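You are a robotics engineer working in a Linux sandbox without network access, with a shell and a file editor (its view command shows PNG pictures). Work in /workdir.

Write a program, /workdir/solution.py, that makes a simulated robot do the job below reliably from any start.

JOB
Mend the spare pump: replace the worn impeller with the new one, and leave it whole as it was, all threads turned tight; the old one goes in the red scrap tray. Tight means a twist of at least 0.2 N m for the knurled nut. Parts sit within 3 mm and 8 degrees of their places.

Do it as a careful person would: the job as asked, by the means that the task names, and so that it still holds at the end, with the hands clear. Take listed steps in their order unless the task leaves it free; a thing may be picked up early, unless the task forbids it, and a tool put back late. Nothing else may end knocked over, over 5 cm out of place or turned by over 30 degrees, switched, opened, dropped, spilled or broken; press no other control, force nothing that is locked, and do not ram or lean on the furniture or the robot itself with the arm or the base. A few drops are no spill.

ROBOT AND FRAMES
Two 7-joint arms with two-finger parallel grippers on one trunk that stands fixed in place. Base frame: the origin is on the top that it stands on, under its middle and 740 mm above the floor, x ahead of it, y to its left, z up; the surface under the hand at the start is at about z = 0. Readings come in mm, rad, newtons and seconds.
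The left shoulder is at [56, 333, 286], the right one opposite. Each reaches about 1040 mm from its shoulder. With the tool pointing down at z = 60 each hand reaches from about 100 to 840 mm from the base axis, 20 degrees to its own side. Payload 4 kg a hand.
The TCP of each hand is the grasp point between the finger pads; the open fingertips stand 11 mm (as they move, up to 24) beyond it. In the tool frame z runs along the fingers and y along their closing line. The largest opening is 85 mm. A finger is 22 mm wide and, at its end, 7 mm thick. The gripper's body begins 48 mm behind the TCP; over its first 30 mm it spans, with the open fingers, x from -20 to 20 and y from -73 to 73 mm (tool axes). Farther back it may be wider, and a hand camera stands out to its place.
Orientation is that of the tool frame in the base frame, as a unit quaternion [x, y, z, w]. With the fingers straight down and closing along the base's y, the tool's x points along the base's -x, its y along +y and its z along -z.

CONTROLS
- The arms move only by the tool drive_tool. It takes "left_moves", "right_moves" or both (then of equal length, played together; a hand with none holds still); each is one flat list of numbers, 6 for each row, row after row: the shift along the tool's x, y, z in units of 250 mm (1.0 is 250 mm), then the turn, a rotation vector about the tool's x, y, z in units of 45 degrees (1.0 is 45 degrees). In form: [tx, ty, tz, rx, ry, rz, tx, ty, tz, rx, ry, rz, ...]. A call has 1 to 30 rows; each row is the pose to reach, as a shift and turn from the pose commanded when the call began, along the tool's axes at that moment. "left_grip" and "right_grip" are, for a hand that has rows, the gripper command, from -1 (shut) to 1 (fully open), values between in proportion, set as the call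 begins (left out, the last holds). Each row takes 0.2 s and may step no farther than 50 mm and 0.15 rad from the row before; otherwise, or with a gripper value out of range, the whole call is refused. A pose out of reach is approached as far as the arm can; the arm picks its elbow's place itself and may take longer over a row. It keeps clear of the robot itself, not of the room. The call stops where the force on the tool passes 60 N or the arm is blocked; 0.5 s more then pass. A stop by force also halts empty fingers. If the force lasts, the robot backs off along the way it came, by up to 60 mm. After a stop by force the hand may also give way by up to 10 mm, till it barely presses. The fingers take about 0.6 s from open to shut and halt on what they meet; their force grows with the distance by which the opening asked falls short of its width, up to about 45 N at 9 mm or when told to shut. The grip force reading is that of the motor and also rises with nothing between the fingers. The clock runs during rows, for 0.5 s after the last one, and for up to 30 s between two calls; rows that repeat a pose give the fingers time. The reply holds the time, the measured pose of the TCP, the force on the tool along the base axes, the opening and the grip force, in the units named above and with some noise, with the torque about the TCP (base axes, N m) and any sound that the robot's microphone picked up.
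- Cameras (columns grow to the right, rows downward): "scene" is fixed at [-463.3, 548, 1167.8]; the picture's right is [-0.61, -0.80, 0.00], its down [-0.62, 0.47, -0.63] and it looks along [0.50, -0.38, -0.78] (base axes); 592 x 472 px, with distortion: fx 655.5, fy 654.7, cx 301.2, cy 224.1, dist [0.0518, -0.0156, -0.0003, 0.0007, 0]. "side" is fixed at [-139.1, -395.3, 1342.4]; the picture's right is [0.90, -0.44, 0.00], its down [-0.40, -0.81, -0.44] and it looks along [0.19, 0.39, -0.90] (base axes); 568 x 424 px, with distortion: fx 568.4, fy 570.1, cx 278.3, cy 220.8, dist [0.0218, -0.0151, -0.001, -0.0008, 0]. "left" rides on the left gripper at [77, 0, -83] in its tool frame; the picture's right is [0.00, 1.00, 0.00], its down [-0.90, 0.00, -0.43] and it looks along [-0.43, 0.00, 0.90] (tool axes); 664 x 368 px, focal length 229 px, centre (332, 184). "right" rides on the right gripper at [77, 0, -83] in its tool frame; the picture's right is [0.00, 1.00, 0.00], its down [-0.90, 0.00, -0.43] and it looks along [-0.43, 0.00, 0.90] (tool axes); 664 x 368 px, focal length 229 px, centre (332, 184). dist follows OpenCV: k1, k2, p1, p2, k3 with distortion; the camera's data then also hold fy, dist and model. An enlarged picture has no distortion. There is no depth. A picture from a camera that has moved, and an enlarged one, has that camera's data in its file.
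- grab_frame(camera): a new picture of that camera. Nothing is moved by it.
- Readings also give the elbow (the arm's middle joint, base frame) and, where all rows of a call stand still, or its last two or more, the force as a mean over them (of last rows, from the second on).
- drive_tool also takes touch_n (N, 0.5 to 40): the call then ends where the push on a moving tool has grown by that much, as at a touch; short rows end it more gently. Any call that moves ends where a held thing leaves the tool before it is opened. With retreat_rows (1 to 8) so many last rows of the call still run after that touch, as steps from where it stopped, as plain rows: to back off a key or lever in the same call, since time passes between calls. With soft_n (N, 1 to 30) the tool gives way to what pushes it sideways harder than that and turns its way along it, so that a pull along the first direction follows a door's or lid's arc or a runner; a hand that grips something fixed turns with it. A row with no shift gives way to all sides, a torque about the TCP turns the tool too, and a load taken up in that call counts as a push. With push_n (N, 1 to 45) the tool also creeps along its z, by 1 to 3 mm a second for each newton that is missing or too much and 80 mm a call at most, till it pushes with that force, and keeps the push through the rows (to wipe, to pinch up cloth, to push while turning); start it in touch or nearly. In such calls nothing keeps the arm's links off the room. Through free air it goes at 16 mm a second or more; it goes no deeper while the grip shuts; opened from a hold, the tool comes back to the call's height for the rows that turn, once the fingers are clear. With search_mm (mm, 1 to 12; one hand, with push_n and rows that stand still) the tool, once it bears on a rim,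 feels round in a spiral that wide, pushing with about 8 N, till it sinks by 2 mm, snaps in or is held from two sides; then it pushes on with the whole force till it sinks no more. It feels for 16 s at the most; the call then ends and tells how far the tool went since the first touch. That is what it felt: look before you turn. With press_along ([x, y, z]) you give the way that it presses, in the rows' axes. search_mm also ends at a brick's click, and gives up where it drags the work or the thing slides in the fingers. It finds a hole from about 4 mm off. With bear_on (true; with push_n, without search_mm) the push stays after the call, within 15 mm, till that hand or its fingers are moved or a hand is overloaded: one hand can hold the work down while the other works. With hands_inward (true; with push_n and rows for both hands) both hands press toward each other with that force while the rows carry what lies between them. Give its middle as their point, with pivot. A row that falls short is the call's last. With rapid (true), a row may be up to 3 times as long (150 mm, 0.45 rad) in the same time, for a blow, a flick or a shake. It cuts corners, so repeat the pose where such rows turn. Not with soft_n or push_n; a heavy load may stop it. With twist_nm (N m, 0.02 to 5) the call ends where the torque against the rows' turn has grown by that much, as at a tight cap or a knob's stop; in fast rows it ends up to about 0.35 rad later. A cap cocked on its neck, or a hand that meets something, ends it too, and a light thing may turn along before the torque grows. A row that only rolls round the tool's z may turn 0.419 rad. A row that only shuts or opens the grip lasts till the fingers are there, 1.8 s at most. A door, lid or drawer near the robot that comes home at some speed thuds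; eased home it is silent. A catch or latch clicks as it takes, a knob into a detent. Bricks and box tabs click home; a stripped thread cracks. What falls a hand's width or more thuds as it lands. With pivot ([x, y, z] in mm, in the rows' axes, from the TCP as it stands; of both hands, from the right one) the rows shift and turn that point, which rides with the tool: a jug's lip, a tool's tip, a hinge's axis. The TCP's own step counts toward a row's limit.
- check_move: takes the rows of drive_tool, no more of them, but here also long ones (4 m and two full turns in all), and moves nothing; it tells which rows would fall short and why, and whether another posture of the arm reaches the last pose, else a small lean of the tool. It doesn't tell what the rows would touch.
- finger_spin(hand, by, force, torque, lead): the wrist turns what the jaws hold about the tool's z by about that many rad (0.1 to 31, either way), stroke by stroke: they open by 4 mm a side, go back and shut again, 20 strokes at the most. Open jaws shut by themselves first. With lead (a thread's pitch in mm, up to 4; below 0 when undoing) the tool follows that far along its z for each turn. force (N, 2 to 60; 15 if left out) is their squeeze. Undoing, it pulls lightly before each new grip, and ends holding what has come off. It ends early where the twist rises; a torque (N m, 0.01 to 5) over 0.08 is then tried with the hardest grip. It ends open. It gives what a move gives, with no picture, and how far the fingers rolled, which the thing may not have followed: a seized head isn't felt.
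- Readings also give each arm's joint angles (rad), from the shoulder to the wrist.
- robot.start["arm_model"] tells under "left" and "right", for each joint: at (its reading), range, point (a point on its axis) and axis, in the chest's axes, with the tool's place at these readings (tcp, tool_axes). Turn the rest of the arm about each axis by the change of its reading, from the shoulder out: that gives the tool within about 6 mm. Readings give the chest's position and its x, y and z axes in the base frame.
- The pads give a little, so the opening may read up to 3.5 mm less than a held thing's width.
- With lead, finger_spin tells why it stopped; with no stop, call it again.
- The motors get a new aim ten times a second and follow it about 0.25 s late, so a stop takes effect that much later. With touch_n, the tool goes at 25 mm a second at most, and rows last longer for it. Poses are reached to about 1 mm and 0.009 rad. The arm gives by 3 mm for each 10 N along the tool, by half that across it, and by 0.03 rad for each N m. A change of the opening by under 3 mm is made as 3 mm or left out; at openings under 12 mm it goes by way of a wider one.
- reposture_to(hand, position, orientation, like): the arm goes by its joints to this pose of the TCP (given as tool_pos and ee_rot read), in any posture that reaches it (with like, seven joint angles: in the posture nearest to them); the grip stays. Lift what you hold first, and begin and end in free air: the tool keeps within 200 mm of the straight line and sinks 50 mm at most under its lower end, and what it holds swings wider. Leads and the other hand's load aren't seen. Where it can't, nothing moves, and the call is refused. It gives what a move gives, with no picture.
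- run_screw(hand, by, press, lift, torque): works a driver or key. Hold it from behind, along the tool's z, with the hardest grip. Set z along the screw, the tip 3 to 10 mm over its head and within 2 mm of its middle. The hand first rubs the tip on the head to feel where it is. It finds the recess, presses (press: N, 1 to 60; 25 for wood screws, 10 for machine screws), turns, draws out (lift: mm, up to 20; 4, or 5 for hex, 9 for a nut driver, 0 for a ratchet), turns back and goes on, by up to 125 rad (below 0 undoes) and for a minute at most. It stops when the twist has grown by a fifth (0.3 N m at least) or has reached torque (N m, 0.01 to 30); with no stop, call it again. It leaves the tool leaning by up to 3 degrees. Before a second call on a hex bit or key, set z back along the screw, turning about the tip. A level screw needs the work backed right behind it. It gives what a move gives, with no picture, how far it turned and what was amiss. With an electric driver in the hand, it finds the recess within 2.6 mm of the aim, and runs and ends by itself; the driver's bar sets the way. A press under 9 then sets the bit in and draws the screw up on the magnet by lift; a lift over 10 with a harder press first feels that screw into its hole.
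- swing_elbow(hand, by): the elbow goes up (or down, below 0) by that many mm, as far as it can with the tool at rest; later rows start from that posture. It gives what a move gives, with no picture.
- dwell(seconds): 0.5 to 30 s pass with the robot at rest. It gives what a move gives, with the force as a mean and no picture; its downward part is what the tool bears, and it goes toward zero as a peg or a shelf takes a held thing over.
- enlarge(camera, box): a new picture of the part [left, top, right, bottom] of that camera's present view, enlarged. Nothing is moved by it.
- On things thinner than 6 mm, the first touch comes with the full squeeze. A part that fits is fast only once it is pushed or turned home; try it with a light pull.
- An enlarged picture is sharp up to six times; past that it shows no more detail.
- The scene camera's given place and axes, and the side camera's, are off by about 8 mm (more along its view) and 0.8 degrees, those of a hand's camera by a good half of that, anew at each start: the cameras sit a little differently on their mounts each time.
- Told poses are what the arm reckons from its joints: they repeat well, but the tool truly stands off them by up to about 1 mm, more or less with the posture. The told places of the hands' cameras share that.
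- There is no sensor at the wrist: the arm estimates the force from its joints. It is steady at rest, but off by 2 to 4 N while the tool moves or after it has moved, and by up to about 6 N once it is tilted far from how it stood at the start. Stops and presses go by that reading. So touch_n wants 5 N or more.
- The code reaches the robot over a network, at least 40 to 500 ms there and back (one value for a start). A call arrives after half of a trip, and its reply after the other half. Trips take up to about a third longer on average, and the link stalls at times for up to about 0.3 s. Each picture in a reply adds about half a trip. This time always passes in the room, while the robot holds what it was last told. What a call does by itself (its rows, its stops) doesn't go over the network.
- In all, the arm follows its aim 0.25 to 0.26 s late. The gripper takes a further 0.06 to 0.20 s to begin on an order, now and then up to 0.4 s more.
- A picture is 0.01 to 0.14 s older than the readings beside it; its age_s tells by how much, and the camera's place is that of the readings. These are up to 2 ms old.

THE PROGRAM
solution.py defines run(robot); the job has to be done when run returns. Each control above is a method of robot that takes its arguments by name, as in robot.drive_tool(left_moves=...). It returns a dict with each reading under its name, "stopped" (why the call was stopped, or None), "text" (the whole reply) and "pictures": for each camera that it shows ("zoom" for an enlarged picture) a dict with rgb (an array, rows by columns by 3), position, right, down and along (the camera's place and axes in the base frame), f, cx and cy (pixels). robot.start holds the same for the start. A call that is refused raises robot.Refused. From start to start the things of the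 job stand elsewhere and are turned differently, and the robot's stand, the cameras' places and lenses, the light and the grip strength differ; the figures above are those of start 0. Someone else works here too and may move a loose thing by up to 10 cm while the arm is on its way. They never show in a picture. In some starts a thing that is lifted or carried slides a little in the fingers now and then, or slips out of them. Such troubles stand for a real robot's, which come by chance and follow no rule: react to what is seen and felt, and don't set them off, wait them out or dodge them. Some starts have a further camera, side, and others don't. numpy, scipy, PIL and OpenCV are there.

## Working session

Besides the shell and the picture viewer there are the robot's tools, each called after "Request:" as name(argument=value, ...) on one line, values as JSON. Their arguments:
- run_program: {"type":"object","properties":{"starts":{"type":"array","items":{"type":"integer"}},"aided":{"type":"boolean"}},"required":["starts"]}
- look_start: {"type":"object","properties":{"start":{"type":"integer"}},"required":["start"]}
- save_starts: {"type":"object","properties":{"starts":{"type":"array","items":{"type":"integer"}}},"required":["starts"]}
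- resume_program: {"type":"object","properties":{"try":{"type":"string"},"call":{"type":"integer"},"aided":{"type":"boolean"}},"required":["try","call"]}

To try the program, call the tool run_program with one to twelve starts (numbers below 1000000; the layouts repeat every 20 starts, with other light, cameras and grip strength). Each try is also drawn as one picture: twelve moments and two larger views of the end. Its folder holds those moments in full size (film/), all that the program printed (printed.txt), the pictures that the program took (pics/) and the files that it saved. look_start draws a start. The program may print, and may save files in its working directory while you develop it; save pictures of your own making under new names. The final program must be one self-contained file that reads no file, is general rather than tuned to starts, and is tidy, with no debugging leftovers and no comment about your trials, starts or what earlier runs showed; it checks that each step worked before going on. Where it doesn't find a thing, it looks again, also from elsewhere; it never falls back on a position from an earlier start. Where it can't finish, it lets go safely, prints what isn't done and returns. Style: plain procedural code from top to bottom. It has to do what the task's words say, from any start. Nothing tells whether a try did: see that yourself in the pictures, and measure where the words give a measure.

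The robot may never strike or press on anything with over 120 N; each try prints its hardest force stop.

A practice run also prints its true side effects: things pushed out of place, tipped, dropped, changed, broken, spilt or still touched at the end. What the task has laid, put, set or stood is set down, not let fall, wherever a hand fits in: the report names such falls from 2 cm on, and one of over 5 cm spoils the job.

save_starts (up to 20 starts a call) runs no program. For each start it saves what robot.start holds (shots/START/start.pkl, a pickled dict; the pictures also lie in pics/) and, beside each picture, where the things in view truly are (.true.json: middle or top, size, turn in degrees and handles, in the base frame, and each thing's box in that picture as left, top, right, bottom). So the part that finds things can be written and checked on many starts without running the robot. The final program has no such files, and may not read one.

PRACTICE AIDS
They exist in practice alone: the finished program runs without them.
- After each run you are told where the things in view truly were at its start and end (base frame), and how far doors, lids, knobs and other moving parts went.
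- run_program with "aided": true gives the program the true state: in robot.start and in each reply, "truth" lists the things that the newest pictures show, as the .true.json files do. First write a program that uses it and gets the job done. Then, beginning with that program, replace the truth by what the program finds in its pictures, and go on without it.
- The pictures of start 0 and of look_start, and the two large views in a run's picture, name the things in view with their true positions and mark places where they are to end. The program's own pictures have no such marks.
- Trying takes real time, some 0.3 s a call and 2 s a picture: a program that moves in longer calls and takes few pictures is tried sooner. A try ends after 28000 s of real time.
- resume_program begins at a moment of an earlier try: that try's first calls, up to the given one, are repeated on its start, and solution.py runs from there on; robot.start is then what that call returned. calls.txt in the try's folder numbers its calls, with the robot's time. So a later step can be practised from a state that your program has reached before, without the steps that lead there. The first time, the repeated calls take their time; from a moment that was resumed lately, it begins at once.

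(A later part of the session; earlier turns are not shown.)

```bash
cd /workdir && sed -n 420,900p dev/core.py
```

```text
    for shape, height in product(shapes, heights):
        span = min(turn, shape.period / 2)
        yaws = guess[3] + np.linspace(-span, span, 2 * int(np.ceil(span * shape.marks / step / 1.3)) + 1)
        scores = np.zeros((len(yaws), 2 * n + 1, 2 * n + 1), np.float32)
        for (score, yaw), (k, view) in product(zip(scores, yaws), enumerate(views)):
            edges = placed(outline(view, shape, [*guess[:3], yaw]), [0, 0, height, yaw])
            cells = np.round(edges[:, :3] / step).astype(int) + [margin, margin, 0]
            normals = ((edges[:, 3] - 1j * edges[:, 4]) ** 2 / len(edges)).astype(np.complex64)
            for (i, j, layer), normal in zip(cells, normals):
                score += (field(k, layer)[i:i + 2 * n + 1, j:j + 2 * n + 1] * normal).real
        best, places = scores.max(0), grid(guess, n, step, guess[2] + height)
        for _ in range(count):
            i, j = np.unravel_index(best.argmax(), best.shape)
            matches.append((best[i, j], shape, np.array([*places[i, j], yaws[scores[:, i, j].argmax()]])))
            best[apart(places, places[i, j]) < shape.radius] = -np.inf
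    return [match[1:] for match in sorted(matches, key=lambda match: -match[0])], step


def refine(view, shape, start, step, free_height=False):
    """Pull the pose onto the nearest edges."""
    pose, pixel, model = start, pixel_size(view, start), outline(view, shape, start)
    stiffness = np.array([0.01, 0.01, 0.05 if free_height else 100, 0.1 if shape.period else 1000])
    for window in (1.5 * step + 2 * pixel, step + 2 * pixel, 0.3 + 1.5 * pixel, 0.2 + 1.5 * pixel):
        seen = visible(view, placed(model, pose)[:, :3])
        if seen.mean() < 0.3:
            break
        edges = placed(model[seen], pose)
        offsets = np.linspace(-1.5, 1.5, 41)
        normals = edges[:, None, 3:]
        probes = edges[:, None, :3] + window * offsets[:, None] * normals
        slope = np.linalg.norm(sample(view, view.tone, probes + 0.7 * pixel * normals)
                               - sample(view, view.tone, probes - 0.7 * pixel * normals), axis=2)
        peaks = np.pad(slope[:, 1:-1] * (slope[:, 1:-1] >= np.maximum(slope[:, :-2], slope[:, 2:])), ((0, 0), (1, 1)))
        chosen = np.arange(len(edges)), (np.sqrt(peaks) * np.exp(-offsets ** 2 / 2)).argmax(1)
        weight = peaks[chosen] / (peaks[chosen] + 0.2)
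        rays = (probes[chosen] - view.at) / (probes[chosen][:, 2:] - view.at[2])

        def gaps(trial):
            moved = placed(model[seen], trial)
            return ((view.at + rays * (moved[:, 2:3] - view.at[2]) - moved[:, :3]) * moved[:, 3:]).sum(1)

        pose = least_squares(lambda trial: np.r_[gaps(trial) * weight, (trial - start) * stiffness],
                             pose, loss='cauchy', f_scale=window / 4).x
    return pose


def agreement(view, shape, pose, strict=False):
    """How well the picture's edges run along the shape's: 1 at best, about 0 by chance.
    If strict, edges that run close beside the shape's count against it."""
    edges = placed(outline(view, shape, pose), pose)
    seen = visible(view, edges[:, :3])
    if seen.mean() < 0.3:
        return 0.0
    step = max(shape.step, pixel_size(view, pose))
    tone = cv2.GaussianBlur(view.tone, (0, 0), 0.6 * step / pixel_size(view, pose))
    at, normal = edges[seen, None, :3], step * edges[seen, None, 3:]

    def contrast(points, way):
        return ((sample(view, tone, points + way) - sample(view, tone, points - way)) ** 2).mean((1, 2))

    across, rival = contrast(at, normal), contrast(at, np.cross(normal, [0, 0, 1]))
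    if strict:
        rival = rival / 2 + (contrast(at + 2.3 * normal, normal) + contrast(at - 2.3 * normal, normal)) / 4 + 0.015
    return ((across - rival) / (across + rival + 0.016)).mean()


def fit(view, shape, guess, reach, turn=np.pi, free_height=False):
    matches, step = search([view], [shape], guess, reach, turn)
    pose = refine(view, shape, matches[0][1], step, free_height)
    return pose, agreement(view, shape, pose)


def tint(rgb, wood):
    """Lightness, redness and yellowness against the bench top."""
    ratio = np.log((rgb + 8.0) / (wood + 8.0))
    return ratio.mean(-1), ratio[..., 0] - ratio[..., 1], ratio[..., 1] - ratio[..., 2]


def wood_colour(view):
    """The commonest colour under the camera."""
    points = grid(view.tool[0], 50, 5.0, 0.0)
    rgb = sample(view, cv2.blur(view.rgb, (3, 3)), points)[visible(view, points)][::7].astype(float)
    hues = np.c_[tint(rgb, np.zeros(3))[1:]]
    alike = np.linalg.norm(hues[:, None] - hues, axis=2) < 0.07
    return np.median(rgb[alike[alike.sum(1).argmax()]], axis=0)


def tints_round(arm, view, point, radius):
    return tint(sample(view, cv2.blur(view.rgb, (3, 3)), grid(point, 8, radius / 12, point[2])), arm.wood)


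def is_brass(arm, view, pose):
    return np.percentile(tints_round(arm, view, pose[:3] + [0, 0, 6], IMPELLER.radius)[2], 70) > 0.28


def see_tray(arm, view, centre, reach):
    """The pose of the oblong that best covers what is red; dark things may hide a part of it."""
    points = grid(centre, int((reach + TRAY.radius) / CELL), CELL, 18.0)
    light, red, yellow = tint(sample(view, view.rgb, points), arm.wood)
    votes = np.where((red > 0.2) & (red > yellow), 1.0, -1.0 * (light > -0.6)) * visible(view, points)
    best, pose = 0.4, None
    for yaw in np.arange(0, np.pi, 0.1):
        gap = outside(grid((0, 0), 30, CELL, 0.0), TRAY, np.array([0, 0, 0, yaw]))
        scores = [cv2.filter2D(image, -1, mask / mask.sum(), borderType=cv2.BORDER_CONSTANT)
                  for image, mask in ((votes, gap < 0), (votes.clip(0), (gap > 4) & (gap < 24)))]
        score = scores[0] - scores[1]
        if score.max() > best:
            best, pose = score.max(), np.array([*points[np.unravel_index(score.argmax(), score.shape)][:2], 0, yaw])
    return pose


def measure(arm, shape, guess, reach=6.0, turn=0.25, free_height=False):
    """The shape's pose from a close picture of the guessed place, or None if it isn't there."""
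    view = look(arm, guess, shape.radius + reach, shape.height)
    pose, score = fit(view, shape, guess, reach, turn, free_height)
    return pose if score > GOOD_FIT else None


# ---------------------------------------------------------------- the bench

def outside(points, shape, pose):
    """Level distance from a thing's outline, below zero within it."""
    if shape is not PUMP and shape is not TRAY:
        return apart(points, pose) - shape.radius
    beyond = np.abs(relative(points, pose) - shape.middle) - shape.half_size
    return np.linalg.norm(beyond.clip(0), axis=-1) + beyond.max(-1).clip(None, 0)


def room(job, points, but=(), kept=False):
    """Distance from the known things, and perhaps from the places kept for them."""
    gaps = [outside(points, thing.shape, pose) for thing in job.things if not any(thing is other for other in but)
            for pose in (thing.pose, thing.place if kept else None) if pose is not None]
    return np.min(gaps + [np.full(points.shape[:-1], 1000.0)], axis=0)


def near_wall(job, points):
    return job.pump.pose is not None and relative(points, job.pump.pose)[..., 0] > FAR_LIMIT


def robot_room(job, points):
    """Distance from the arms' feet and the post between them."""
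    return np.min([apart(points, foot) for foot in [(0, 0)] + [arm.foot for arm in job.arms]], axis=0) - 55


def update_map(job, arm, view):
    """Note where the bench top is bare; right under the hand the new picture alone counts."""
    top = sample(view, cv2.GaussianBlur(view.rgb.astype(np.float32), (0, 0), 0.8), MAP)
    light, red, yellow = tint(top, arm.wood)
    slope = np.sqrt(sum(cv2.Scharr(np.log(top + 8), -1, i, 1 - i) ** 2 for i in (0, 1)).mean(2)) / 32
    marked = (np.hypot(red / 0.14, yellow / 0.25) > 1) | (slope > 0.08) | (light < -1.2)
    marked = binary_opening(binary_dilation(marked, iterations=1), np.ones((4, 4)))
    seen = visible(view, MAP) & (apart(MAP, view.at) < 600)
    job.bare[seen & (apart(MAP, view.tool[0]) < 150)] = False
    job.checked |= apart(MAP, view.tool[0]) < 80
    job.bare |= seen & ~binary_dilation(marked, iterations=2)
    update_clearance(job)


def update_clearance(job):
    """Whatever is neither bare nor a known thing nor the robot's own ground may be tall."""
    job.bare |= room(job, MAP) < 35
    tall = binary_opening(~job.bare & (MAP[..., 0] > 130), np.ones((4, 4)))
    job.clearance = distance_transform_edt(~tall) * CELL


def clearance(job, points):
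    cells = np.round((np.asarray(points)[..., :2] - MAP[0, 0, :2]) / CELL).astype(int)
    cells = cells.clip(0, np.array(job.clearance.shape) - 1)
    return job.clearance[cells[..., 0], cells[..., 1]]


def hand_room(job, p, yaw):
    """How far the gripper and its camera stay from tall things."""
    return min(clearance(job, p) - 75, clearance(job, p[:2] - 77 * heading(yaw)) - 35)


def travel(job, arm, p, yaw=None, lean=0.0):
    """Go to a pose at carrying height or above, over the top of whatever is in the way."""
    p, yaw = np.array(p), easy_yaw(arm, p) if yaw is None else yaw
    if near_wall(job, p):
        raise Barred('the place is too near the wall')
    for other in job.arms:
        if other is not arm and not other.parked:
            park(job, other)
    if arm.p[2] < CARRY_Z - 5:
        go_to_height(arm, CARRY_Z)
    ends = [hand_room(job, *end) - 8 for end in ((arm.p, arm.yaw), (p, yaw)) if end[0][2] < HIGH_Z - 20]
    if any(hand_room(job, q, turn) < max(min([5] + ends), -30)
           for q, turn in way_points(arm, p, yaw, 30) if q[2] < HIGH_Z - 20):
        if arm.p[2] < HIGH_Z - 5:
            hop(arm, in_reach(arm, arm.p, HIGH_Z), arm.yaw, arm.lean)
        if p[2] < HIGH_Z - 5:
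            glide(arm, in_reach(arm, p, HIGH_Z), yaw, lean)
    glide(arm, p, yaw, lean)


def park(job, arm):
    """Put the hand high up at its own side."""
    if arm.p[2] < CARRY_Z - 5:
        go_to_height(arm, CARRY_Z)
    if arm.p[2] < HIGH_Z - 5:
        hop(arm, in_reach(arm, arm.p, HIGH_Z), arm.yaw, arm.lean)
    for angle in (bearing(arm, arm.p), arm.side * np.pi / 3):
        hop(arm, [*(arm.foot + 210 * heading(angle)), 470], angle + np.pi)
    arm.parked = True


def overview(job, arm, p, yaw=None):
    """Look down on a place from high up."""
    travel(job, arm, in_reach(arm, p, HIGH_Z), yaw)
    view = look(arm)
    if arm.wood is None:
        arm.wood = wood_colour(view)
    update_map(job, arm, view)
    return view


def recognise(job, arm, thing, view, centre, reach):
    """Try the likeliest places in a wide picture, each with a close one."""
    shape = thing.shape
    if thing is job.tray:
        pose = see_tray(arm, view, centre, reach)
        thing.pose = thing.pose if pose is None else pose
        return pose is not None
    yaw = 0.0 if thing.pose is None else thing.pose[3]
    matches = search([view], [shape], np.array([*centre[:2], 0, yaw]), reach, count=12)[0]
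    guesses = [guess for _, guess in matches if room(job, guess, but=[thing, job.tray]) > 0 and not near_wall(job, guess)]
    for guess in guesses[:3]:
        close = look(arm, guess, shape.radius + 20, shape.height)
        pose, score = fit(close, shape, guess, 20, free_height=arm.pump is None)
        if score < SURE_FIT or abs(pose[2]) > 25:
            continue
        if shape is not IMPELLER or is_brass(arm, close, pose) == (thing is job.new):
            thing.pose = np.array([*pose[:2], 0, pose[3]])
            if thing is job.pump:
                face_motor(arm, view, thing.pose)
            update_clearance(job)
            return True
    return False


def face_motor(arm, view, pose):
    """Of the pump's three alike-looking turns, take the one that has the blue motor ahead."""
    yaws = pose[3] + PUMP.period * np.arange(3)
    pose[3] = min(yaws, key=lambda yaw: np.sum(tints_round(arm, view, [*(pose[:2] + 125 * heading(yaw)), 55], 30)))


def stations(job, thing):
    """Places to look at: a thing's last place, then all over the bench, the nearest first."""
    if job.pump.pose is None:
        return FIRST_STATIONS
    places = [job.pump.pose[:2] + (spun(job.pump.pose[3]) @ [x, y, 0])[:2]
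              for x in (100, -120, 300) for y in (240, -240, 0, 480, -480)]
    if thing.pose is None:
        return places
    return [thing.pose[:2].copy()] + sorted(places, key=lambda place: apart(place, thing.pose))


def find(job, thing):
    """Look for the pump, the tray or the new impeller from above."""
    for turn, p in product((0.0, 2.0), stations(job, thing)):
        arm = min(job.arms, key=lambda a: abs(apart(p, a.foot) - 400) + 150 * a.parked)
        try:
            view = overview(job, arm, p, easy_yaw(arm, p) + turn)
        except (job.robot.Refused, Barred):
            continue
        if recognise(job, arm, thing, look(arm, [*p, 0, 0], 170), p, 150) or recognise(job, arm, thing, view, p, 350):
            return
    raise Trouble(f'the {thing.name} is nowhere to be seen')


def is_other_part(job, part, shape, pose):
    """Whether a match lies within another part, or is the top of one with a like neck."""
    for other in job.parts:
        gap, over = apart(pose, other.pose), pose[2] - other.pose[2]
        within = gap < other.shape.radius and -shape.height < over < other.shape.solid[0][2] - 4
        alike = abs(shape.width - other.shape.width) < 3 and abs(over + shape.height - other.shape.height) < 15
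        if other is not part and (within or alike and gap < 12):
            return True
    return False


def views_round(job, guess, radius, height, z):
    """Pictures of a place from three sides, with the TCP at the height z. Gives the arm and them."""
    arm = min(job.arms, key=lambda a: abs(apart(guess, a.foot) - 400) + 150 * a.parked + 1000 * (a.pump is None))
    views = []
    for yaw in easy_yaw(arm, guess) + np.array([0, 2.1, -2.1, 1.05, -1.05]):
        p = in_reach(arm, guess[:2] - 50 * heading(yaw), z)
        if len(views) < 3 and (z == HIGH_Z or hand_room(job, p, yaw) > -10):
            with suppress(job.robot.Refused, Barred):
                travel(job, arm, p, yaw)
                views.append(look(arm, guess, radius, height))
    return arm, views


def best_match(job, part, guess, reach, heights, z):
    """The score, attitude and pose that fit the part best round a guess, as seen from three sides."""
    arm, views = views_round(job, guess, 1.15 * reach + part.kind.radius, max(heights) + part.kind.height, z)
    if not views:
        return NO_MATCH
    matches, step = search(views, attitudes(part.kind), guess, reach, heights=heights, count=5)
    fits = []
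    for shape, pose in [match for match in matches if not is_other_part(job, part, *match)][:12]:
        pose = np.mean([refine(view, shape, pose, step) for view in views], axis=0)
        if part.kind is not IMPELLER or any(is_brass(arm, view, pose) for view in views) == (part is job.new):
            fits.append((shape, pose))
    if not fits:
        return NO_MATCH
    best = max(fits, key=lambda pair: sum(agreement(view, *pair, strict=True) for view in views))
    return np.mean([agreement(view, *best) for view in views]), *best


def inspect(job, part, p, reach, heights):
    """The best match round a place, from high up; if it is any good, from close by, where its attitude shows."""
    match = best_match(job, part, np.array([*p[:2], 0, part.pose[3]]), reach, heights, HIGH_Z)
    if match[0] < GOOD_FIT:
        return match
    guess = match[2]
    heights = [0] if guess[2] < 1 else np.arange(-4, 5, 2)
    return best_match(job, part, np.array([*guess[:3], part.pose[3]]), 10, heights, CARRY_Z + guess[2] / 2)


def locate(job, part):
    """Find a part that has fallen or was moved, however it lies, on the bench or on the pump."""
    places = [(p, 125, [0]) for p in stations(job, part)]
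    near = apart(part.pose, job.pump.pose) < 200
    places.insert(1 if near else 5, (job.pump.pose, 75, np.arange(4, 73, 4)))
    job.checked[:] = False
    best = NO_MATCH
    for count, place in enumerate(places):
        best = max(best, inspect(job, part, *place), key=itemgetter(0))
        if best[0] > LOST_FIT and (count or not near):
            break
    if best[0] < GOOD_FIT:
        raise Trouble(f'the {part.name} is nowhere to be seen')
    part.shape, part.pose = best[1] if best[1].tilt else part.kind, best[2]
    update_clearance(job)


def free_place(job, part, grips, allowed=True):
    """A place on the bench for the part, in reach of all these grips and seen from above to be bare."""
    shape, pump = part.shape, job.pump.pose
    usable = (apart(MAP, pump) < 600) & (robot_room(job, MAP) > 100) & (MAP[..., 0] > 140) & ~near_wall(job, MAP)
    usable &= allowed
    for arm, lean in grips:
        usable &= reaches(arm, MAP, shape.hold - 15, lean) & (apart(MAP, arm.foot) < 650)
    for _ in range(10):
        gap = room(job, MAP, but=[part], kept=True) - max(shape.radius, 30)
        way = np.min([clearance(job, pump[:3] + share * (MAP - pump[:3])) for share in np.linspace(0.2, 1, 9)], axis=0)
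        cost = (apart(MAP, pump) + 3 * np.maximum(120 - job.clearance, 0) + 3 * np.maximum(95 - way, 0)
                + 6 * np.maximum(40 - gap, 0) + sum(np.maximum(300 - apart(MAP, arm.foot), 0) for arm, _ in grips))
        cost[~usable | (gap < 12) | (job.clearance < max(shape.radius + 15, 65))] = np.inf
        best = np.unravel_index(cost.argmin(), cost.shape)
        if np.isinf(cost[best]):
            break
        if job.checked[best]:
            return np.array([*MAP[best], 0])
        overview(job, grips[0][0], MAP[best])
        job.checked[best] = True
    raise Barred(f'there is no free place for the {part.name}')


# ---------------------------------------------------------------- finding the work

def survey(job):
    for arm in job.arms:
        set_fingers(arm, 85)
        go(arm, [360, arm.side * np.clip(arm.side * arm.p[1], 150, 450), 400])
        park(job, arm)
    wanted = [job.pump, job.tray, job.new]
    for arm, station in zip(job.arms, FIRST_STATIONS):
        view = overview(job, arm, station, np.pi)
        for thing in wanted:
            if thing.pose is None:
                recognise(job, arm, thing, view, station, 350)
    for thing in wanted:
        if thing.pose is None:
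            find(job, thing)


def calibrate(job, arm):
    """Find how the hand's camera sits, and the pump by this arm's reckoning, from the three nuts
    as seen at several turns and heights of the hand."""
    prior = np.array([4, 4, 8, 0.008, 0.008, 0.008]) / 0.15
    state, sights = np.r_[np.zeros(6), job.pump.pose], []

    def misfit(trial):
        gaps = [on_level(mounted(view, trial[:6]), pixel, NUT.seat + NUT.height)[:2] - stud_pose(trial[6:], k)[:2]
                for view, k, pixel in sights]
        return np.r_[np.ravel(gaps), trial[:6] / prior, trial[8]]

    overview(job, arm, job.pump.pose)
    for stud, z, turn in ((None, 210, 0), (None, 210, 2.1), (None, 210, -2.1), (None, 125, -2.1), (None, 125, 2.1),
                          (0, 125, 0), (1, 125, 0), (2, 125, 0)):
        over = state[6:] if stud is None else stud_pose(state[6:], stud)
        if not reaches(arm, over, z):
            continue
        try:
            hop(arm, [*over[:2], z], easy_yaw(arm, over) + turn)
        except job.robot.Refused:
            continue
        view = look(arm, np.array([*state[6:8], NUT.seat, 0]), 72 if sights else 95, NUT.height)
        for k in range(3):
            pose, score = fit(view, NUT, stud_pose(state[6:], k), 25 if len(sights) < 6 else 10)
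            if score > GOOD_FIT:
                sights.append((view, k, project(view, pose[:3] + [0, 0, NUT.height])))
        state = least_squares(misfit, state, loss='soft_l1', f_scale=0.3, x_scale='jac').x
        arm.mount = state[:6]
    if len(sights) >= 7 and np.percentile(np.abs(misfit(state)), 75) < 0.6:
        arm.pump = state[6:]
    else:
        arm.mount = np.zeros(6)


def locate_work(job):
    survey(job)
    for arm in job.arms[::-1]:
        calibrate(job, arm)
    ready = [arm for arm in job.arms if arm.pump is not None]
    if not ready:
        raise Trouble('the pump could not be measured')
    job.pump.pose = ready[0].pump.copy()
    for part in job.nuts + [job.cover, job.plate, job.worn]:
        part.pose = home(job.pump.pose, part)
    find(job, job.tray)
    for part in [job.cover, job.plate] + job.nuts:
        part.place = free_place(job, part, grips_at(job, part.shape, part.pose, upright=True)[:1])


def home(pump, part):
    """The part's pose in the pump."""
    if part.shape is NUT:
        return stud_pose(pump, part.stud)
    return np.array([*pump[:2], part.shape.seat, pump[3]])


# ---------------------------------------------------------------- handling parts

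def grips_at(job, shape, pose, upright=False):
    """The (arm, lean) pairs that can hold a part at this pose, the handiest first."""
    arms = sorted(job.arms, key=lambda arm: abs(apart(pose, arm.foot) - 400) + 300 * arm.parked)
    return [(arm, lean) for lean in LEANS[:1 if upright else None] for arm in arms
            if reaches(arm, pose, pose[2] + shape.hold, lean) and (arm.pump is not None or not upright)]


def grip_point(shape, pose, yaw, lean):
    """Where the TCP goes, so that the ends of the pads take the part."""
    lift = shape.hold - 19 + 11 * abs(np.sin(lean))
    return pose[:3] + [0, 0, lift] - 19 * tool_axes(yaw, lean)[:, 2]


def carry_height(shape, pose):
    return max(CARRY_Z, pose[2] + shape.hold + 45)


def hover(job, arm, part, pose, lean=0.0, yaws=None):
    """Go to carrying height over a pose, at the first of the yaws that is in reach,
    or else turned so that fingers and camera have room below."""
    def crowding(yaw):
        across = np.outer([-1, 1], [*heading(yaw + np.pi / 2), 0])
        fingers = pose[:3] + np.vstack([across * (part.shape.opening / 2 + out) for out in (8, 30)])
        camera = pose[:3] - [*(85 * heading(yaw)), 0]
        cost = np.maximum(70 - min(clearance(job, camera), robot_room(job, camera)), 0)
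        cost += np.maximum(40 - np.minimum(clearance(job, fingers), robot_room(job, fingers)), 0).sum()
        if pose[2] < 25:
            cost += np.maximum(20 - room(job, fingers, but=[part, job.tray]), 0).sum()
        if part.shape is not NUT and not arm.load:  # so that it can go back turned as it was
            cost += 100 * (abs(wrap(yaw - pose[3] + job.pump.pose[3] - easy_yaw(arm, job.pump.pose))) > 2.4)
        return cost + 8 * abs(wrap(yaw - easy - 1.3 * part.misses))

    easy = easy_yaw(arm, pose)
    if yaws is None:
        yaws = easy + np.arange(-6, 7) * 0.45
        if part.shape.tilt:
            yaws = [pose[3] + np.pi] if part.shape.period else yaws
        elif lean:
            yaws = [easy]
        elif part.shape is COVER and not arm.load:
            yaws = pose[3] + STUD_ANGLES  # the camera then sees two of its three ears
        yaws = sorted(yaws, key=crowding)
    for yaw in yaws:
```

```bash
cd /workdir && sed -n 900,1500p dev/core.py
```

```text
    for yaw in yaws:
        if abs(wrap(yaw - easy)) > 2.9:
            continue
        p = grip_point(part.shape, pose, yaw, lean)
        try:
            travel(job, arm, [*p[:2], carry_height(part.shape, pose)], yaw, lean)
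        except job.robot.Refused:
            continue
        if can_move(arm, p - arm.p):
            return True
    return False


def grip(job, arm, part, lean):
    """Look at the part, go down and shut the fingers on it. False if it was not where it should be."""
    shape = part.shape
    if not hover(job, arm, part, part.pose, lean):
        raise Barred(f'the {arm.name} hand has no way to the {part.name}')
    set_fingers(arm, shape.opening)
    pose = measure(arm, shape, part.pose, 20, 0.4 if shape.tilt else np.pi)
    part.misses += 1
    if pose is None:
        if in_pump(part) and part.misses % 3:
            return False
        raise Lost(f'the {part.name} is not where it was')
    part.pose = pose
    settle(arm, [*grip_point(shape, pose, arm.yaw, lean)[:2], carry_height(shape, pose)], within=1.5)
    arrived = go(arm, grip_point(shape, pose, arm.yaw, lean), touch_n=10)
    pose = measure(arm, shape, pose) if arrived else None
    if pose is not None:
        part.pose = pose
        settle(arm, grip_point(shape, pose, arm.yaw, lean), within=0.6)
        set_fingers(arm, 0)
        if holds(arm, part):
            arm.load, part.misses = part, 0
            note_offset(arm, pose)
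            return True
        set_fingers(arm, shape.opening)
    go_to_height(arm, carry_height(shape, part.pose))
    return False


def note_offset(arm, pose):
    yaw = measured_yaw(arm)
    arm.offset = np.array([*((pose[:3] - measured(arm)[0]) @ spun(yaw)), pose[3] - yaw])


def load_pose(arm):
    yaw = measured_yaw(arm)
    return np.array([*(measured(arm)[0] + spun(yaw) @ arm.offset[:3]), arm.offset[3] + yaw])


def look_at_load(arm):
    """Measure how the part sits in the fingers now."""
    part, guess = arm.load, load_pose(arm)
    view = look(arm, guess, part.shape.radius + 8, part.shape.height)
    pose, score = fit(view, part.shape, guess, 8, 0.25, free_height=True)
    if abs(pose[2] - guess[2]) < 3:
        pose, score = fit(view, part.shape, guess, 8, 0.25)
    if score > GOOD_FIT and abs(pose[2] - guess[2]) < 10:
        note_offset(arm, pose)


def tcp_for(arm, pose, z):
    """Where the TCP goes to bring the held part over the pose, with its underside at z."""
    return np.array([*pose[:2], z]) - spun(arm.yaw) @ arm.offset[:3]


def lower(arm, pose, near):
    """Bring the held part down till it touches, slowly from the height near on. Gives its height."""
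    if go(arm, tcp_for(arm, pose, near), touch_n=10):
        go(arm, tcp_for(arm, pose, pose[2] - 5), step=2.0, touch_n=6)
    return load_pose(arm)[2]


def let_go(arm):
    part = arm.load
    part.pose = load_pose(arm)
    set_fingers(arm, part.shape.opening)
    go_to_height(arm, CARRY_Z)


def set_down(job, arm, place):
    """Stand the held part on the bench or in the tray."""
    part = arm.load
    if not hover(job, arm, part, place, arm.lean):
        raise Trouble(f'the {arm.name} hand has no way to put the {part.name} down')
    look_at_load(arm)
    if abs(lower(arm, place, place[2] + 10) - place[2]) > 4.5:
        go_to_height(arm, CARRY_Z)
        return False
    let_go(arm)
    part.pose[2] = place[2]
    return True


def put_aside(job, arm, place, grips):
    """Stand the held part at the place, or at another free one if something is in the way."""
    part = arm.load
    for _ in range(4):
        if set_down(job, arm, place):
            return
        job.bare[apart(MAP, place) < part.shape.radius] = False
        job.checked[:] = False
        update_clearance(job)
        place = free_place(job, part, grips)
    raise Trouble(f'the {part.name} could not be put down')


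def lane_room(job, part, arm, points, yaw, lean):
    """The room for a hand that leans this far over the points; none where the wrist can't be."""
    back = np.array([*heading(yaw), 0])
    wrist = points + back * (WRIST_TO_TCP + FINGERTIP) * np.sin(lean)
    distance = apart(wrist, arm.foot)
    handy = (distance > 240) & (distance < 620) & ((wrist[..., :2] - arm.foot) @ heading(yaw) < 0.2 * distance)
    lane = points[..., None, :] + np.arange(60, 360 if lean > 0.6 else 61, 50)[:, None] * back
    return handy * np.min([clearance(job, lane), room(job, lane, but=[part]), robot_room(job, lane)], axis=(0, -1))


def turn_up(job, part):
    """Grip a tipped part across its tilt and stand it on the bench, by up to a quarter turn nearer to upright."""
    lean, yaws = min(TIP_LEAN + part.shape.tilt, MOST_LEAN), np.arange(16) * np.pi / 8
    for arm in [arm for arm, _ in grips_at(job, part.shape, part.pose, upright=True)]:
        lanes = np.max([lane_room(job, part, arm, MAP, yaw, lean) for yaw in yaws], axis=0)
        try:
            place = free_place(job, part, [(arm, 0.0)], lanes > 55)
            if not grip(job, arm, part, TIP_LEAN):
                return
        except Barred:
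            continue
        go_to_height(arm, carry_height(part.shape, part.pose))
        travel(job, arm, [*place[:2], arm.p[2]],
               max(yaws, key=lambda yaw: lane_room(job, part, arm, place[:3], yaw, lean)))
        arm.lean = lean
        behind = place[:3] - 19 * tool_axes(arm.yaw, lean)[:, 2]
        if go(arm, behind + [0, 0, 100], touch_n=20) and go(arm, behind + [0, 0, part.shape.height + 5], touch_n=12):
            go(arm, behind, step=2.0, touch_n=7)
        part.pose = place
        set_fingers(arm, part.shape.opening)
        go_to_height(arm, CARRY_Z)
        arm.lean = 0.0
        go(arm, arm.p)
        return
    raise Trouble(f'the {part.name} lies tipped where no hand can turn it up')


def recover(job, part):
    """Find a lost part again and stand it upright."""
    for _ in range(7):
        for arm in job.arms:
            if not arm.parked:
                set_fingers(arm, part.shape.opening)
        locate(job, part)
        if not part.shape.tilt:
            return
        with suppress(Lost):
            turn_up(job, part)
    raise Trouble(f'the {part.name} could not be stood upright')


def pick_up(job, part, goal, upright):
    """Grip the part with a hand that also reaches the goal, handing it over by way of the bench
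    if need be. Gives that arm."""
    for _ in range(8):
        here, there = grips_at(job, part.shape, part.pose, in_pump(part)), grips_at(job, part.shape, goal, upright)
        if not here or not there:
            raise Trouble(f'the {part.name} or its place is out of reach')
        both = [pair for pair in here if any(pair[0] is arm and pair[1] == lean for arm, lean in there)]
        arm, lean = (both or here)[0]
        place = None if both else free_place(job, part, [here[0], there[0]])
        if grip(job, arm, part, lean):
            if both:
                return arm
            put_aside(job, arm, place, [here[0], there[0]])
    raise Trouble(f'the {part.name} could not be picked up')


def in_pump(part):
    return part.pose[2] > part.shape.seat - 10


def take_off(job, part):
    """Take a part off the pump and stand it on the bench."""
    for _ in range(9):
        if not in_pump(part):
            part.place = None
            return
        grips = grips_at(job, part.shape, part.pose, upright=True)[:1]
        if not grips:
            raise Trouble(f'the {part.name} is out of reach')
        arm = grips[0][0]
        if (part.place is None or not reaches(arm, part.place, part.shape.hold - 15)
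                or room(job, part.place, but=[part]) < part.shape.radius + 10):
            part.place = free_place(job, part, grips)
        try:
            if grip(job, arm, part, 0.0):
                if part.shape is NUT and apart(part.pose, home(arm.pump, part)) < 5:
                    unscrew(arm, part)
                put_aside(job, arm, part.place, grips)
        except Lost:
            recover(job, part)
    raise Trouble(f'the {part.name} could not be taken off')


def lies_in_tray(job, arm, part):
    return (measure(arm, part.shape, part.pose) is not None and recognise(job, arm, job.tray, look(arm), part.pose, 120)
            and apart(part.pose, job.tray.pose) < 35)


def scrap(job, part):
    """Lay a part in the tray."""
    tray = job.tray
    for _ in range(8):
        try:
            arm = pick_up(job, part, tray.pose + [0, 0, TRAY_FLOOR, 0], upright=False)
            hover(job, arm, part, tray.pose + [0, 0, TRAY_FLOOR, 0], arm.lean)
            for _ in range(3):
                before = tray.pose
                if not recognise(job, arm, tray, look(arm), tray.pose, 120):
                    break
                if apart(before, tray.pose) < 12:
                    if set_down(job, arm, tray.pose + [0, 0, TRAY_FLOOR, 0]) and lies_in_tray(job, arm, part):
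                        return
                    break
                hover(job, arm, part, tray.pose + [0, 0, TRAY_FLOOR, 0], arm.lean)
            if arm.load:
                grips = [(arm, arm.lean)]
                put_aside(job, arm, free_place(job, part, grips), grips)
            find(job, tray)
        except Lost:
            recover(job, part)
    raise Trouble(f'the {part.name} could not be laid in the tray')


def insert(job, arm, part):
    """Lower the held part into its place in the pump. False if it doesn't go home."""
    shape, goal = part.shape, home(arm.pump, part)
    goal[2] += THREAD * (shape is NUT)
    yaws = None
    if shape is not NUT:
        yaws = goal[3] - arm.offset[3] + (shape.period or 0.5) * np.array([0, 1, -1, 2])
    if shape is IMPELLER:
        yaws = sorted(yaws, key=lambda yaw: abs(wrap(yaw - easy_yaw(arm, goal))))
    if not hover(job, arm, part, goal, yaws=yaws):
        return False
    for _ in range(3):
        look_at_load(arm)
        go(arm, tcp_for(arm, goal, shape.entry + 6), touch_n=10)
        look_at_load(arm)
        turn = wrap(goal[3] - load_pose(arm)[3], shape.period) if shape.period else 0.0
        if abs(turn) > 0.005:
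            go(arm, arm.p, arm.yaw + turn)
        settle(arm, tcp_for(arm, goal, shape.entry))
        if lower(arm, goal, shape.entry - 1) > goal[2] + 2.5:
            drive(arm, np.zeros(3), np.zeros(3), 3, push_n=10, search_mm=4)
        if load_pose(arm)[2] < goal[2] + 2.5:
            return True
        go_to_height(arm, CARRY_Z)
    return False


def put_in(job, part):
    """Fetch a part from the bench and put it in its place in the pump; gives the arm that did it."""
    for _ in range(8):
        try:
            arm = pick_up(job, part, home(job.pump.pose, part), upright=True)
            if not insert(job, arm, part):
                put_aside(job, arm, free_place(job, part, [(arm, 0.0)]), [(arm, 0.0)])
                continue
            let_go(arm)
            goal = home(arm.pump, part)
            pose = measure(arm, part.shape, part.pose, free_height=True)
            if pose is not None and apart(pose, goal) < 2.5:
                return arm
        except Lost:
            recover(job, part)
    raise Trouble(f'the {part.name} could not be put in')


# ---------------------------------------------------------------- the nuts

def stroke_ends(arm):
    """The yaws between which the hand can turn here."""
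    return [arm.yaw + next((sign * turn for turn in (2.5, 2.0, 1.5, 1.0, 0.5) if can_move(arm, (0, 0, 0), sign * turn)), 0)
            for sign in (-1, 1)]


def regrip(arm, nut, yaw, z):
    """Turn the open hand back and take the nut again, its underside being at z."""
    roll(arm, yaw)
    settle(arm, np.array([*nut.pose[:2], z + NUT.hold]), within=0.8)
    set_fingers(arm, 0)
    if not holds(arm, nut):
        raise Lost('the nut is not on its stud')


def unscrew(arm, nut):
    """Turn the gripped nut stroke by stroke till it follows a light pull."""
    low, high = stroke_ends(arm)
    middle, turned = arm.yaw, 0.0
    while turned < 80 and high - low > 0.9:
        rise = (high - arm.yaw) / (2 * np.pi) * PITCH
        turned += max(roll(arm, high, rise), 0.5)
        if turned > 25:
            before, z = arm.p[2], measured(arm)[0][2]
            go_to_height(arm, before + 4, step=2.0)
            if measured(arm)[0][2] - z > 2.8:
                arm.load = nut
                note_offset(arm, np.array([*measured(arm)[0] - [0, 0, NUT.hold], 0]))
                go_to_height(arm, CARRY_Z)
                roll(arm, middle)
                return
            go_to_height(arm, before)
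        set_fingers(arm, NUT.opening)
        regrip(arm, nut, low, NUT.seat + min(turned / (2 * np.pi) * PITCH, THREAD))
    raise Trouble('a nut does not come off')


def screw_down(arm, nut):
    """Turn a nut down its thread, then on till it meets the twist with three fresh grips in a row.
    False if it isn't down and tight then."""
    nut.pose = home(arm.pump, nut)
    settle(arm, np.array([*nut.pose[:2], CARRY_Z]), within=1.5)
    if not go(arm, nut.pose[:3] + [0, 0, THREAD + NUT.hold], touch_n=10):
        return False
    low, high = stroke_ends(arm)
    whole, turned, firm = 2 * np.pi * THREAD / PITCH, 0.0, 0
    for _ in range(40):
        seated = turned > whole
        start, end = (low + high) / 2 + np.array([0.7, -0.5]) if seated else (high, low)
        regrip(arm, nut, start, NUT.seat + THREAD * max(1 - turned / whole, 0))
        turned -= roll(arm, end, (end - start) / whole * THREAD, twist_nm=TIGHT if seated else 0.45)
        firm = firm + 1 if seated and arm.reply['stopped'] else 0
        if firm:  # a stop backs off a little
            roll(arm, arm.yaw - 0.35)
        set_fingers(arm, NUT.opening)
        if firm == 3 or turned > whole + 20:
            break
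    go_to_height(arm, CARRY_Z)
    pose = measure(arm, NUT, nut.pose, free_height=True)
    return firm == 3 and pose is not None and pose[2] < NUT.seat + 3.5


def fasten(job, nut):
    """Put a nut on its stud and tighten it; one that jams or doesn't take is put on afresh."""
    for _ in range(3):
        arm = put_in(job, nut)
        try:
            if screw_down(arm, nut):
                return
        except Lost:
            recover(job, nut)
        take_off(job, nut)
    raise Trouble('a nut could not be turned tight')


# ---------------------------------------------------------------- the job

def make_job(robot):
    """A thing's shape is its kind as it lies now; its place is the spot kept for it on the bench;
    misses counts failed grips in a row."""
    def thing(name, shape, stud=None):
        return Record(name=name, kind=shape, shape=shape, stud=stud, pose=None, place=None, misses=0)

    job = Record(robot=robot, arms=[make_arm(robot, name) for name in ('left', 'right')],
                 pump=thing('pump', PUMP), tray=thing('scrap tray', TRAY),
                 cover=thing('pump cover', COVER), plate=thing('wear plate', PLATE),
                 worn=thing('worn impeller', IMPELLER), new=thing('new impeller', IMPELLER),
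                 nuts=[thing('knurled nut', NUT, stud=k) for k in range(3)],
                 bare=np.zeros(MAP.shape[:2], bool), checked=np.zeros(MAP.shape[:2], bool),
                 clearance=np.zeros(MAP.shape[:2]))
    job.parts = [job.cover, job.plate, job.worn, job.new] + job.nuts
    job.things = [job.pump, job.tray] + job.parts
    return job


def mend(job, to_do):
    locate_work(job)
    for part in job.nuts + [job.cover, job.plate]:
        take_off(job, part)
    to_do.pop(0)
    scrap(job, job.worn)
    to_do.pop(0)
    put_in(job, job.new)
    to_do.pop(0)
    put_in(job, job.plate)
    put_in(job, job.cover)
    to_do.pop(0)
    for nut in job.nuts:
        fasten(job, nut)
    to_do.pop(0)


def clear_hands(job):
    """Set down whatever is still held and take the hands away."""
    for arm in job.arms:
        try:
            if arm.load:
                grips = [(arm, arm.lean)]
                put_aside(job, arm, free_place(job, arm.load, grips), grips)
            if not arm.parked:
                set_fingers(arm, max(reading(arm, 'grip_width'), 40))
                park(job, arm)
        except (Trouble, job.robot.Refused) as trouble:
            print(f'The {arm.name} hand could not be cleared: {trouble}')


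def run(robot):
    job = make_job(robot)
    to_do = ['open the pump', 'scrap the worn impeller', 'put in the new impeller',
             'put back the wear plate and the cover', 'tighten the nuts']
    try:
        mend(job, to_do)
    except (Trouble, robot.Refused) as trouble:
        print(f'Stopped: {trouble}')
    clear_hands(job)
    print('Not done: ' + '; '.join(to_do) if to_do else 'The pump is mended.')
```

```bash
cd /workdir && cat dev/hooks.py dev/x_tip.py dev/mk.sh dev/L dev/brief.py; ls runs | tail -20
```

```text
# ======================= development hooks (not part of the final program)
import pickle as _pk, traceback as _tb, copy as _cp
np.set_printoptions(precision=1, suppress=True, linewidth=250, floatmode='fixed')
_D = Record(n=0, truth=[], fits=[], log=open('log.txt', 'w'), depth=0, clock=0, job=None)
def _log(*a):
    print('%4d %6.1f' % (_D.n, _D.clock), ' ' * _D.depth, *a, file=_D.log, flush=True)
def _fmt(p):
    return 'None' if p is None else '[%.1f %.1f %.1f %.1f]' % (*p[:3], np.degrees(wrap(p[3])) if len(p) > 3 else 0)
class _Proxy:
    def __init__(s, r): s._r = r; s.start = r.start; s.Refused = r.Refused
    def __getattr__(s, name):
        def call(**kw):
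            _D.n += 1
            try: rep = getattr(s._r, name)(**kw)
            except s._r.Refused as e:
                _D.n -= 1
                _log('REFUSED', name, str(e)[:200], {k: v for k, v in kw.items() if k in ('hand', 'position')}); raise
            _D.clock = rep.get('clock', _D.clock)
            if rep.get('truth'): _D.truth = rep['truth']
            if name == 'check_move':
                if 'every row is in reach' not in rep['text']: _log('check', rep['text'][:220])
            elif name not in ('enlarge', 'grab_frame'):
                h = kw.get('hand') or ('left' if 'left_moves' in kw else 'right')
                R = Rotation.from_quat(rep[h + '_ee_rot']).as_matrix(); j = rep[h + '_joint angles']
                opt = {k: (round(v, 2) if isinstance(v, float) else v) for k, v in kw.items() if not k.endswith('moves') and k not in ('hand', 'position', 'orientation', 'like')}
                mv = kw.get(h + '_moves')
                extra = {k[:60]: str(v)[:110] for k, v in rep.items() if not k.startswith(('left_', 'right_', 'chest', 'left joints', 'right joints', 'stopped in')) and k not in ('text', 'truth', 'pictures', 'clock', 'stopped')}
                _log('.', h[0], name[:5], (np.r_[np.array(mv[-6:-3]) * 250, mv[-1] * 45] if mv else ''), opt or '', '->', np.array(rep[h + '_tool_pos']), 'y%.1f' % np.degrees(np.arctan2(-R[0, 1], R[1, 1])), 'F', np.array(rep[h + '_ft_force']), 'T%.2f' % rep[h + '_wrist_torque'][2], 'w%.1f' % rep[h + '_grip_width'], 'j%.1f/%.1f' % (j[2], j[6]), (rep['stopped'] or '')[:110], extra or '')
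            return rep
        return call
def _nm(shape): return {56: 'nut', 48: 'cover', 44: 'plate', 32: 'impeller', 0: 'pump'}[getattr(shape, 'seat', 0)]
def _true(shape, pose):
    best = None
    for t in _D.truth:
        if _nm(shape).replace('pump', 'plate') in t['name'] and 'centre' in t:
            c = np.array([*t['centre'][:2], t['foot_top_z'][0], np.radians(t['yaw'] + 90)])
            if shape is COVER: c[:2] += 10 * heading(c[3])
            if best is None or apart(c, pose) < apart(best[0], pose): best = (c, t.get('tilt'))
    return best
_fit = fit
def fit(view, shape, guess, reach, turn=np.pi, free_height=False):
    pose, score = _fit(view, shape, guess, reach, turn, free_height)
    t = _true(shape, pose); e = ''
    if t:
        d = pose - t[0]; d[3] = wrap(d[3], shape.period) if shape.period else 0
        e = 'err %s tilt %s' % (_fmt(d), t[1])
    _log('fit', _nm(shape) + ('/%.1f' % shape.tilt if getattr(shape, 'tilt', 0) else ''), 'guess', _fmt(guess), '->', _fmt(pose), 'score %.2f' % score, 'z' * free_height, e)
    arm = min(_D.job.arms, key=lambda a: np.linalg.norm(measured(a)[0] - view.tool[0]))
    _D.fits.append(dict(n=_D.n, shape=_nm(shape).upper(), model=shape, guess=guess.copy(), reach=reach, turn=turn, free=free_height, pose=pose.copy(), score=score, truth=t, tool=view.tool, opening=view.opening, mount=arm.mount.copy(), wood=arm.wood, held=arm.load is not None))
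    return pose, score
_inspect, _search = best_match, search
def search(views, shapes, guess, reach, turn=np.pi, heights=(0,), count=1):
    if len(views) > 1 or len(shapes) > 1: _D.last = dict(views=[{k: v for k, v in vars(w).items() if k != 'tone'} for w in views], guess=guess, reach=reach, heights=heights)
    return _search(views, shapes, guess, reach, turn, heights, count)
def best_match(job, part, p, reach, heights, z):
    import time; t0 = time.process_time(); _D.last = None
    r = _inspect(job, part, p, reach, heights, z)
    t = r[1] and _true(part.kind, r[2])
    _log('inspect', part.name, np.array(p[:2]), len(heights), '-> %.2f' % r[0], r[1] and '%.1f' % r[1].tilt, _fmt(r[2]), 'true', t and _fmt(t[0]), t and t[1], '%.0fs' % (time.process_time() - t0))
    if _D.last: _pk.dump(dict(_D.last, part=[i for i, q in enumerate(job.parts) if q is part][0], poses=[q.pose for q in job.parts], pump=job.pump.pose, truth=_D.truth, wood=[a.wood for a in job.arms]), open('insp_%04d.pkl' % _D.n, 'wb'))
    return r
def _load(path, robot):
    st = _pk.load(open(path, 'rb')); global make_arm
    def make_arm(robot, name):
        a = Record(**[x for x in st['arms'] if x['name'] == name][0]); a.robot = robot; a.load = None; a.reply = robot.start
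        resync(a); a.parked = a.p[2] > 460; a.lean = 0.0
        return a
    job = _make_job(robot); job.bare, job.clearance, job.checked = st['bare'], st['clearance'], st['checked']
    for t, p, q in zip(job.things, st['poses'], st['places']): t.pose, t.place = p, q
    _D.job = job; return job
_is_brass = is_brass
def is_brass(arm, view, pose):
    _log('yellow %.2f' % np.percentile(tints_round(arm, view, pose[:3] + [0, 0, 6], IMPELLER.radius)[2], 70))
    return _is_brass(arm, view, pose)
def _traced(name):
    f = globals()[name]
    def g(*a, **k):
        _log('>', name, *[x.name if hasattr(x, 'name') else _fmt(x) if isinstance(x, np.ndarray) and x.ndim == 1 and len(x) > 2 else x if isinstance(x, (float, int)) else '' for x in a])
        _D.depth += 1
        try: r = f(*a, **k)
        except Exception as e:
            _log('!', name, repr(e)[:150]); raise
        finally: _D.depth -= 1
        if r is not None: _log('<', name, r.name if hasattr(r, 'name') else _fmt(r) if isinstance(r, np.ndarray) else r)
        if name == 'calibrate': _log('mount', a[1].mount[:3], np.degrees(a[1].mount[3:]), 'pump', _fmt(a[1].pump))
        if name == 'look_at_load': _log('offset', _fmt(a[0].offset))
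        if name in ('locate_work', 'take_off', 'scrap', 'put_in', 'fasten'): _save(name)
        return r
    globals()[name] = g
def _save(tag):
    j = _D.job
    _pk.dump(_D.fits, open('fits.pkl', 'wb'))
    st = dict(n=_D.n, bare=j.bare, clearance=j.clearance, checked=j.checked, poses=[t.pose for t in j.things], places=[t.place for t in j.things],
              arms=[{k: v for k, v in vars(a).items() if k not in ('robot', 'load')} for a in j.arms])
    _pk.dump(st, open('state_%04d_%s.pkl' % (_D.n, tag), 'wb'))
for _n in 'locate_work calibrate find recognise free_place grip look_at_load set_down recover pick_up take_off scrap insert put_in unscrew screw_down fasten see_tray lower lies_in_tray locate turn_up'.split():
    if _n in globals(): _traced(_n)
_make_job = make_job
def make_job(robot):
    _D.job = _make_job(robot); return _D.job
_run = run
def run(robot):
    try: _run(_Proxy(robot))
    except Exception:
        _log(_tb.format_exc()); print(_tb.format_exc()[-160:])
    finally:
        if _D.job: _save('end')
        print('calls', _D.n, 'clock', _D.clock)
def _see(job, nut):
    locate(job, nut)
    t = min([t for t in _D.truth if 'nut' in t['name']], key=lambda t: apart(t['centre'], nut.pose))
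    print('%d/%d' % (np.degrees(nut.shape.tilt), t['tilt']), end=' ')
def _tip(job, nut, tilt):
    keep = nut.shape
    nut.shape = Record(**{**vars(tipped(NUT, -keep.tilt)), 'tilt': tilt})
    nut.pose[3] += np.pi
    turn_up(job, nut)
    nut.shape = keep
def mend(job, to_do):
    nut = job.nuts[0]
    if nut.pose is None:
        locate_work(job)
        for q in job.parts: q.place = None
        take_off(job, nut)
    for step in (np.pi / 2, np.pi / 2, None, None, 0.97, None):
        if step and nut.shape.tilt < 3: _tip(job, nut, step)
        elif nut.shape.tilt: turn_up(job, nut)
        else: continue
        _see(job, nut)
    del to_do[:]
#!/bin/sh
cd /workdir && cat dev/core.py dev/hooks.py $@ > solution.py && python3 -c "import ast;ast.parse(open('solution.py').read())"
#!/bin/bash
# L run a b [width] [filter]
awk -v a=$2 -v b=$3 '$1>=a && $1<=b' /workdir/runs/$1/log.txt | sed 's/; the commanded pose.*//; s/np.float64//g; s/  */ /g; s/stopped in row \([0-9]*\) ([a-z]* hand): the /STOP\1 /; s/force on the tool changed by as much as was asked/touch/; s/torque grew by the amount asked/twist/; s/drive \[0.0 0.0 0.0 0.0\]/-/; s/ j[-0-9./]* / /' | grep -v "${5:-XXXX}" | cut -c1-${4:-200}
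import sys,glob,re,collections
for r in sys.argv[1:]:
  for d in sorted(glob.glob('/workdir/runs/'+r)):
    ev=[]
    for l in open(d+'/log.txt'):
        t=l.split()
        if len(t)<4 or not t[0].isdigit(): continue
        b=' '.join(t[2:])
        if b.startswith('!') and 'Slipped' in b: ev.append(t[0]+':SLIP')
        elif b.startswith('< ') and b.endswith('False') and t[3]!='recognise': ev.append(t[0]+':'+t[3])
        elif b.startswith('> find') or b.startswith('> recover'): ev.append(t[0]+':'+t[3]+'-'+t[-1])
        elif b.startswith('REFUSED'): ev.append(t[0]+':ref')
        elif 'search_mm' in b: ev.append(t[0]+':search')
        elif re.search(r'sound|heard|crack|thud|left the',b): ev.append(t[0]+':SOUND')
        elif 'passed its limit' in b or 'blocked' in b: ev.append(t[0]+':STOP')
    print(d.split('/')[-1],' '.join(ev))
018_start53
018_start58
019_start40
020_start40
021_start53
022_start62
022_start63
022_start64
022_start66
022_start67
022_start69
022_start70
022_start71
023_start63
024_start63
025_start62
025_start66
025_start67
025_start69
025_start71
```

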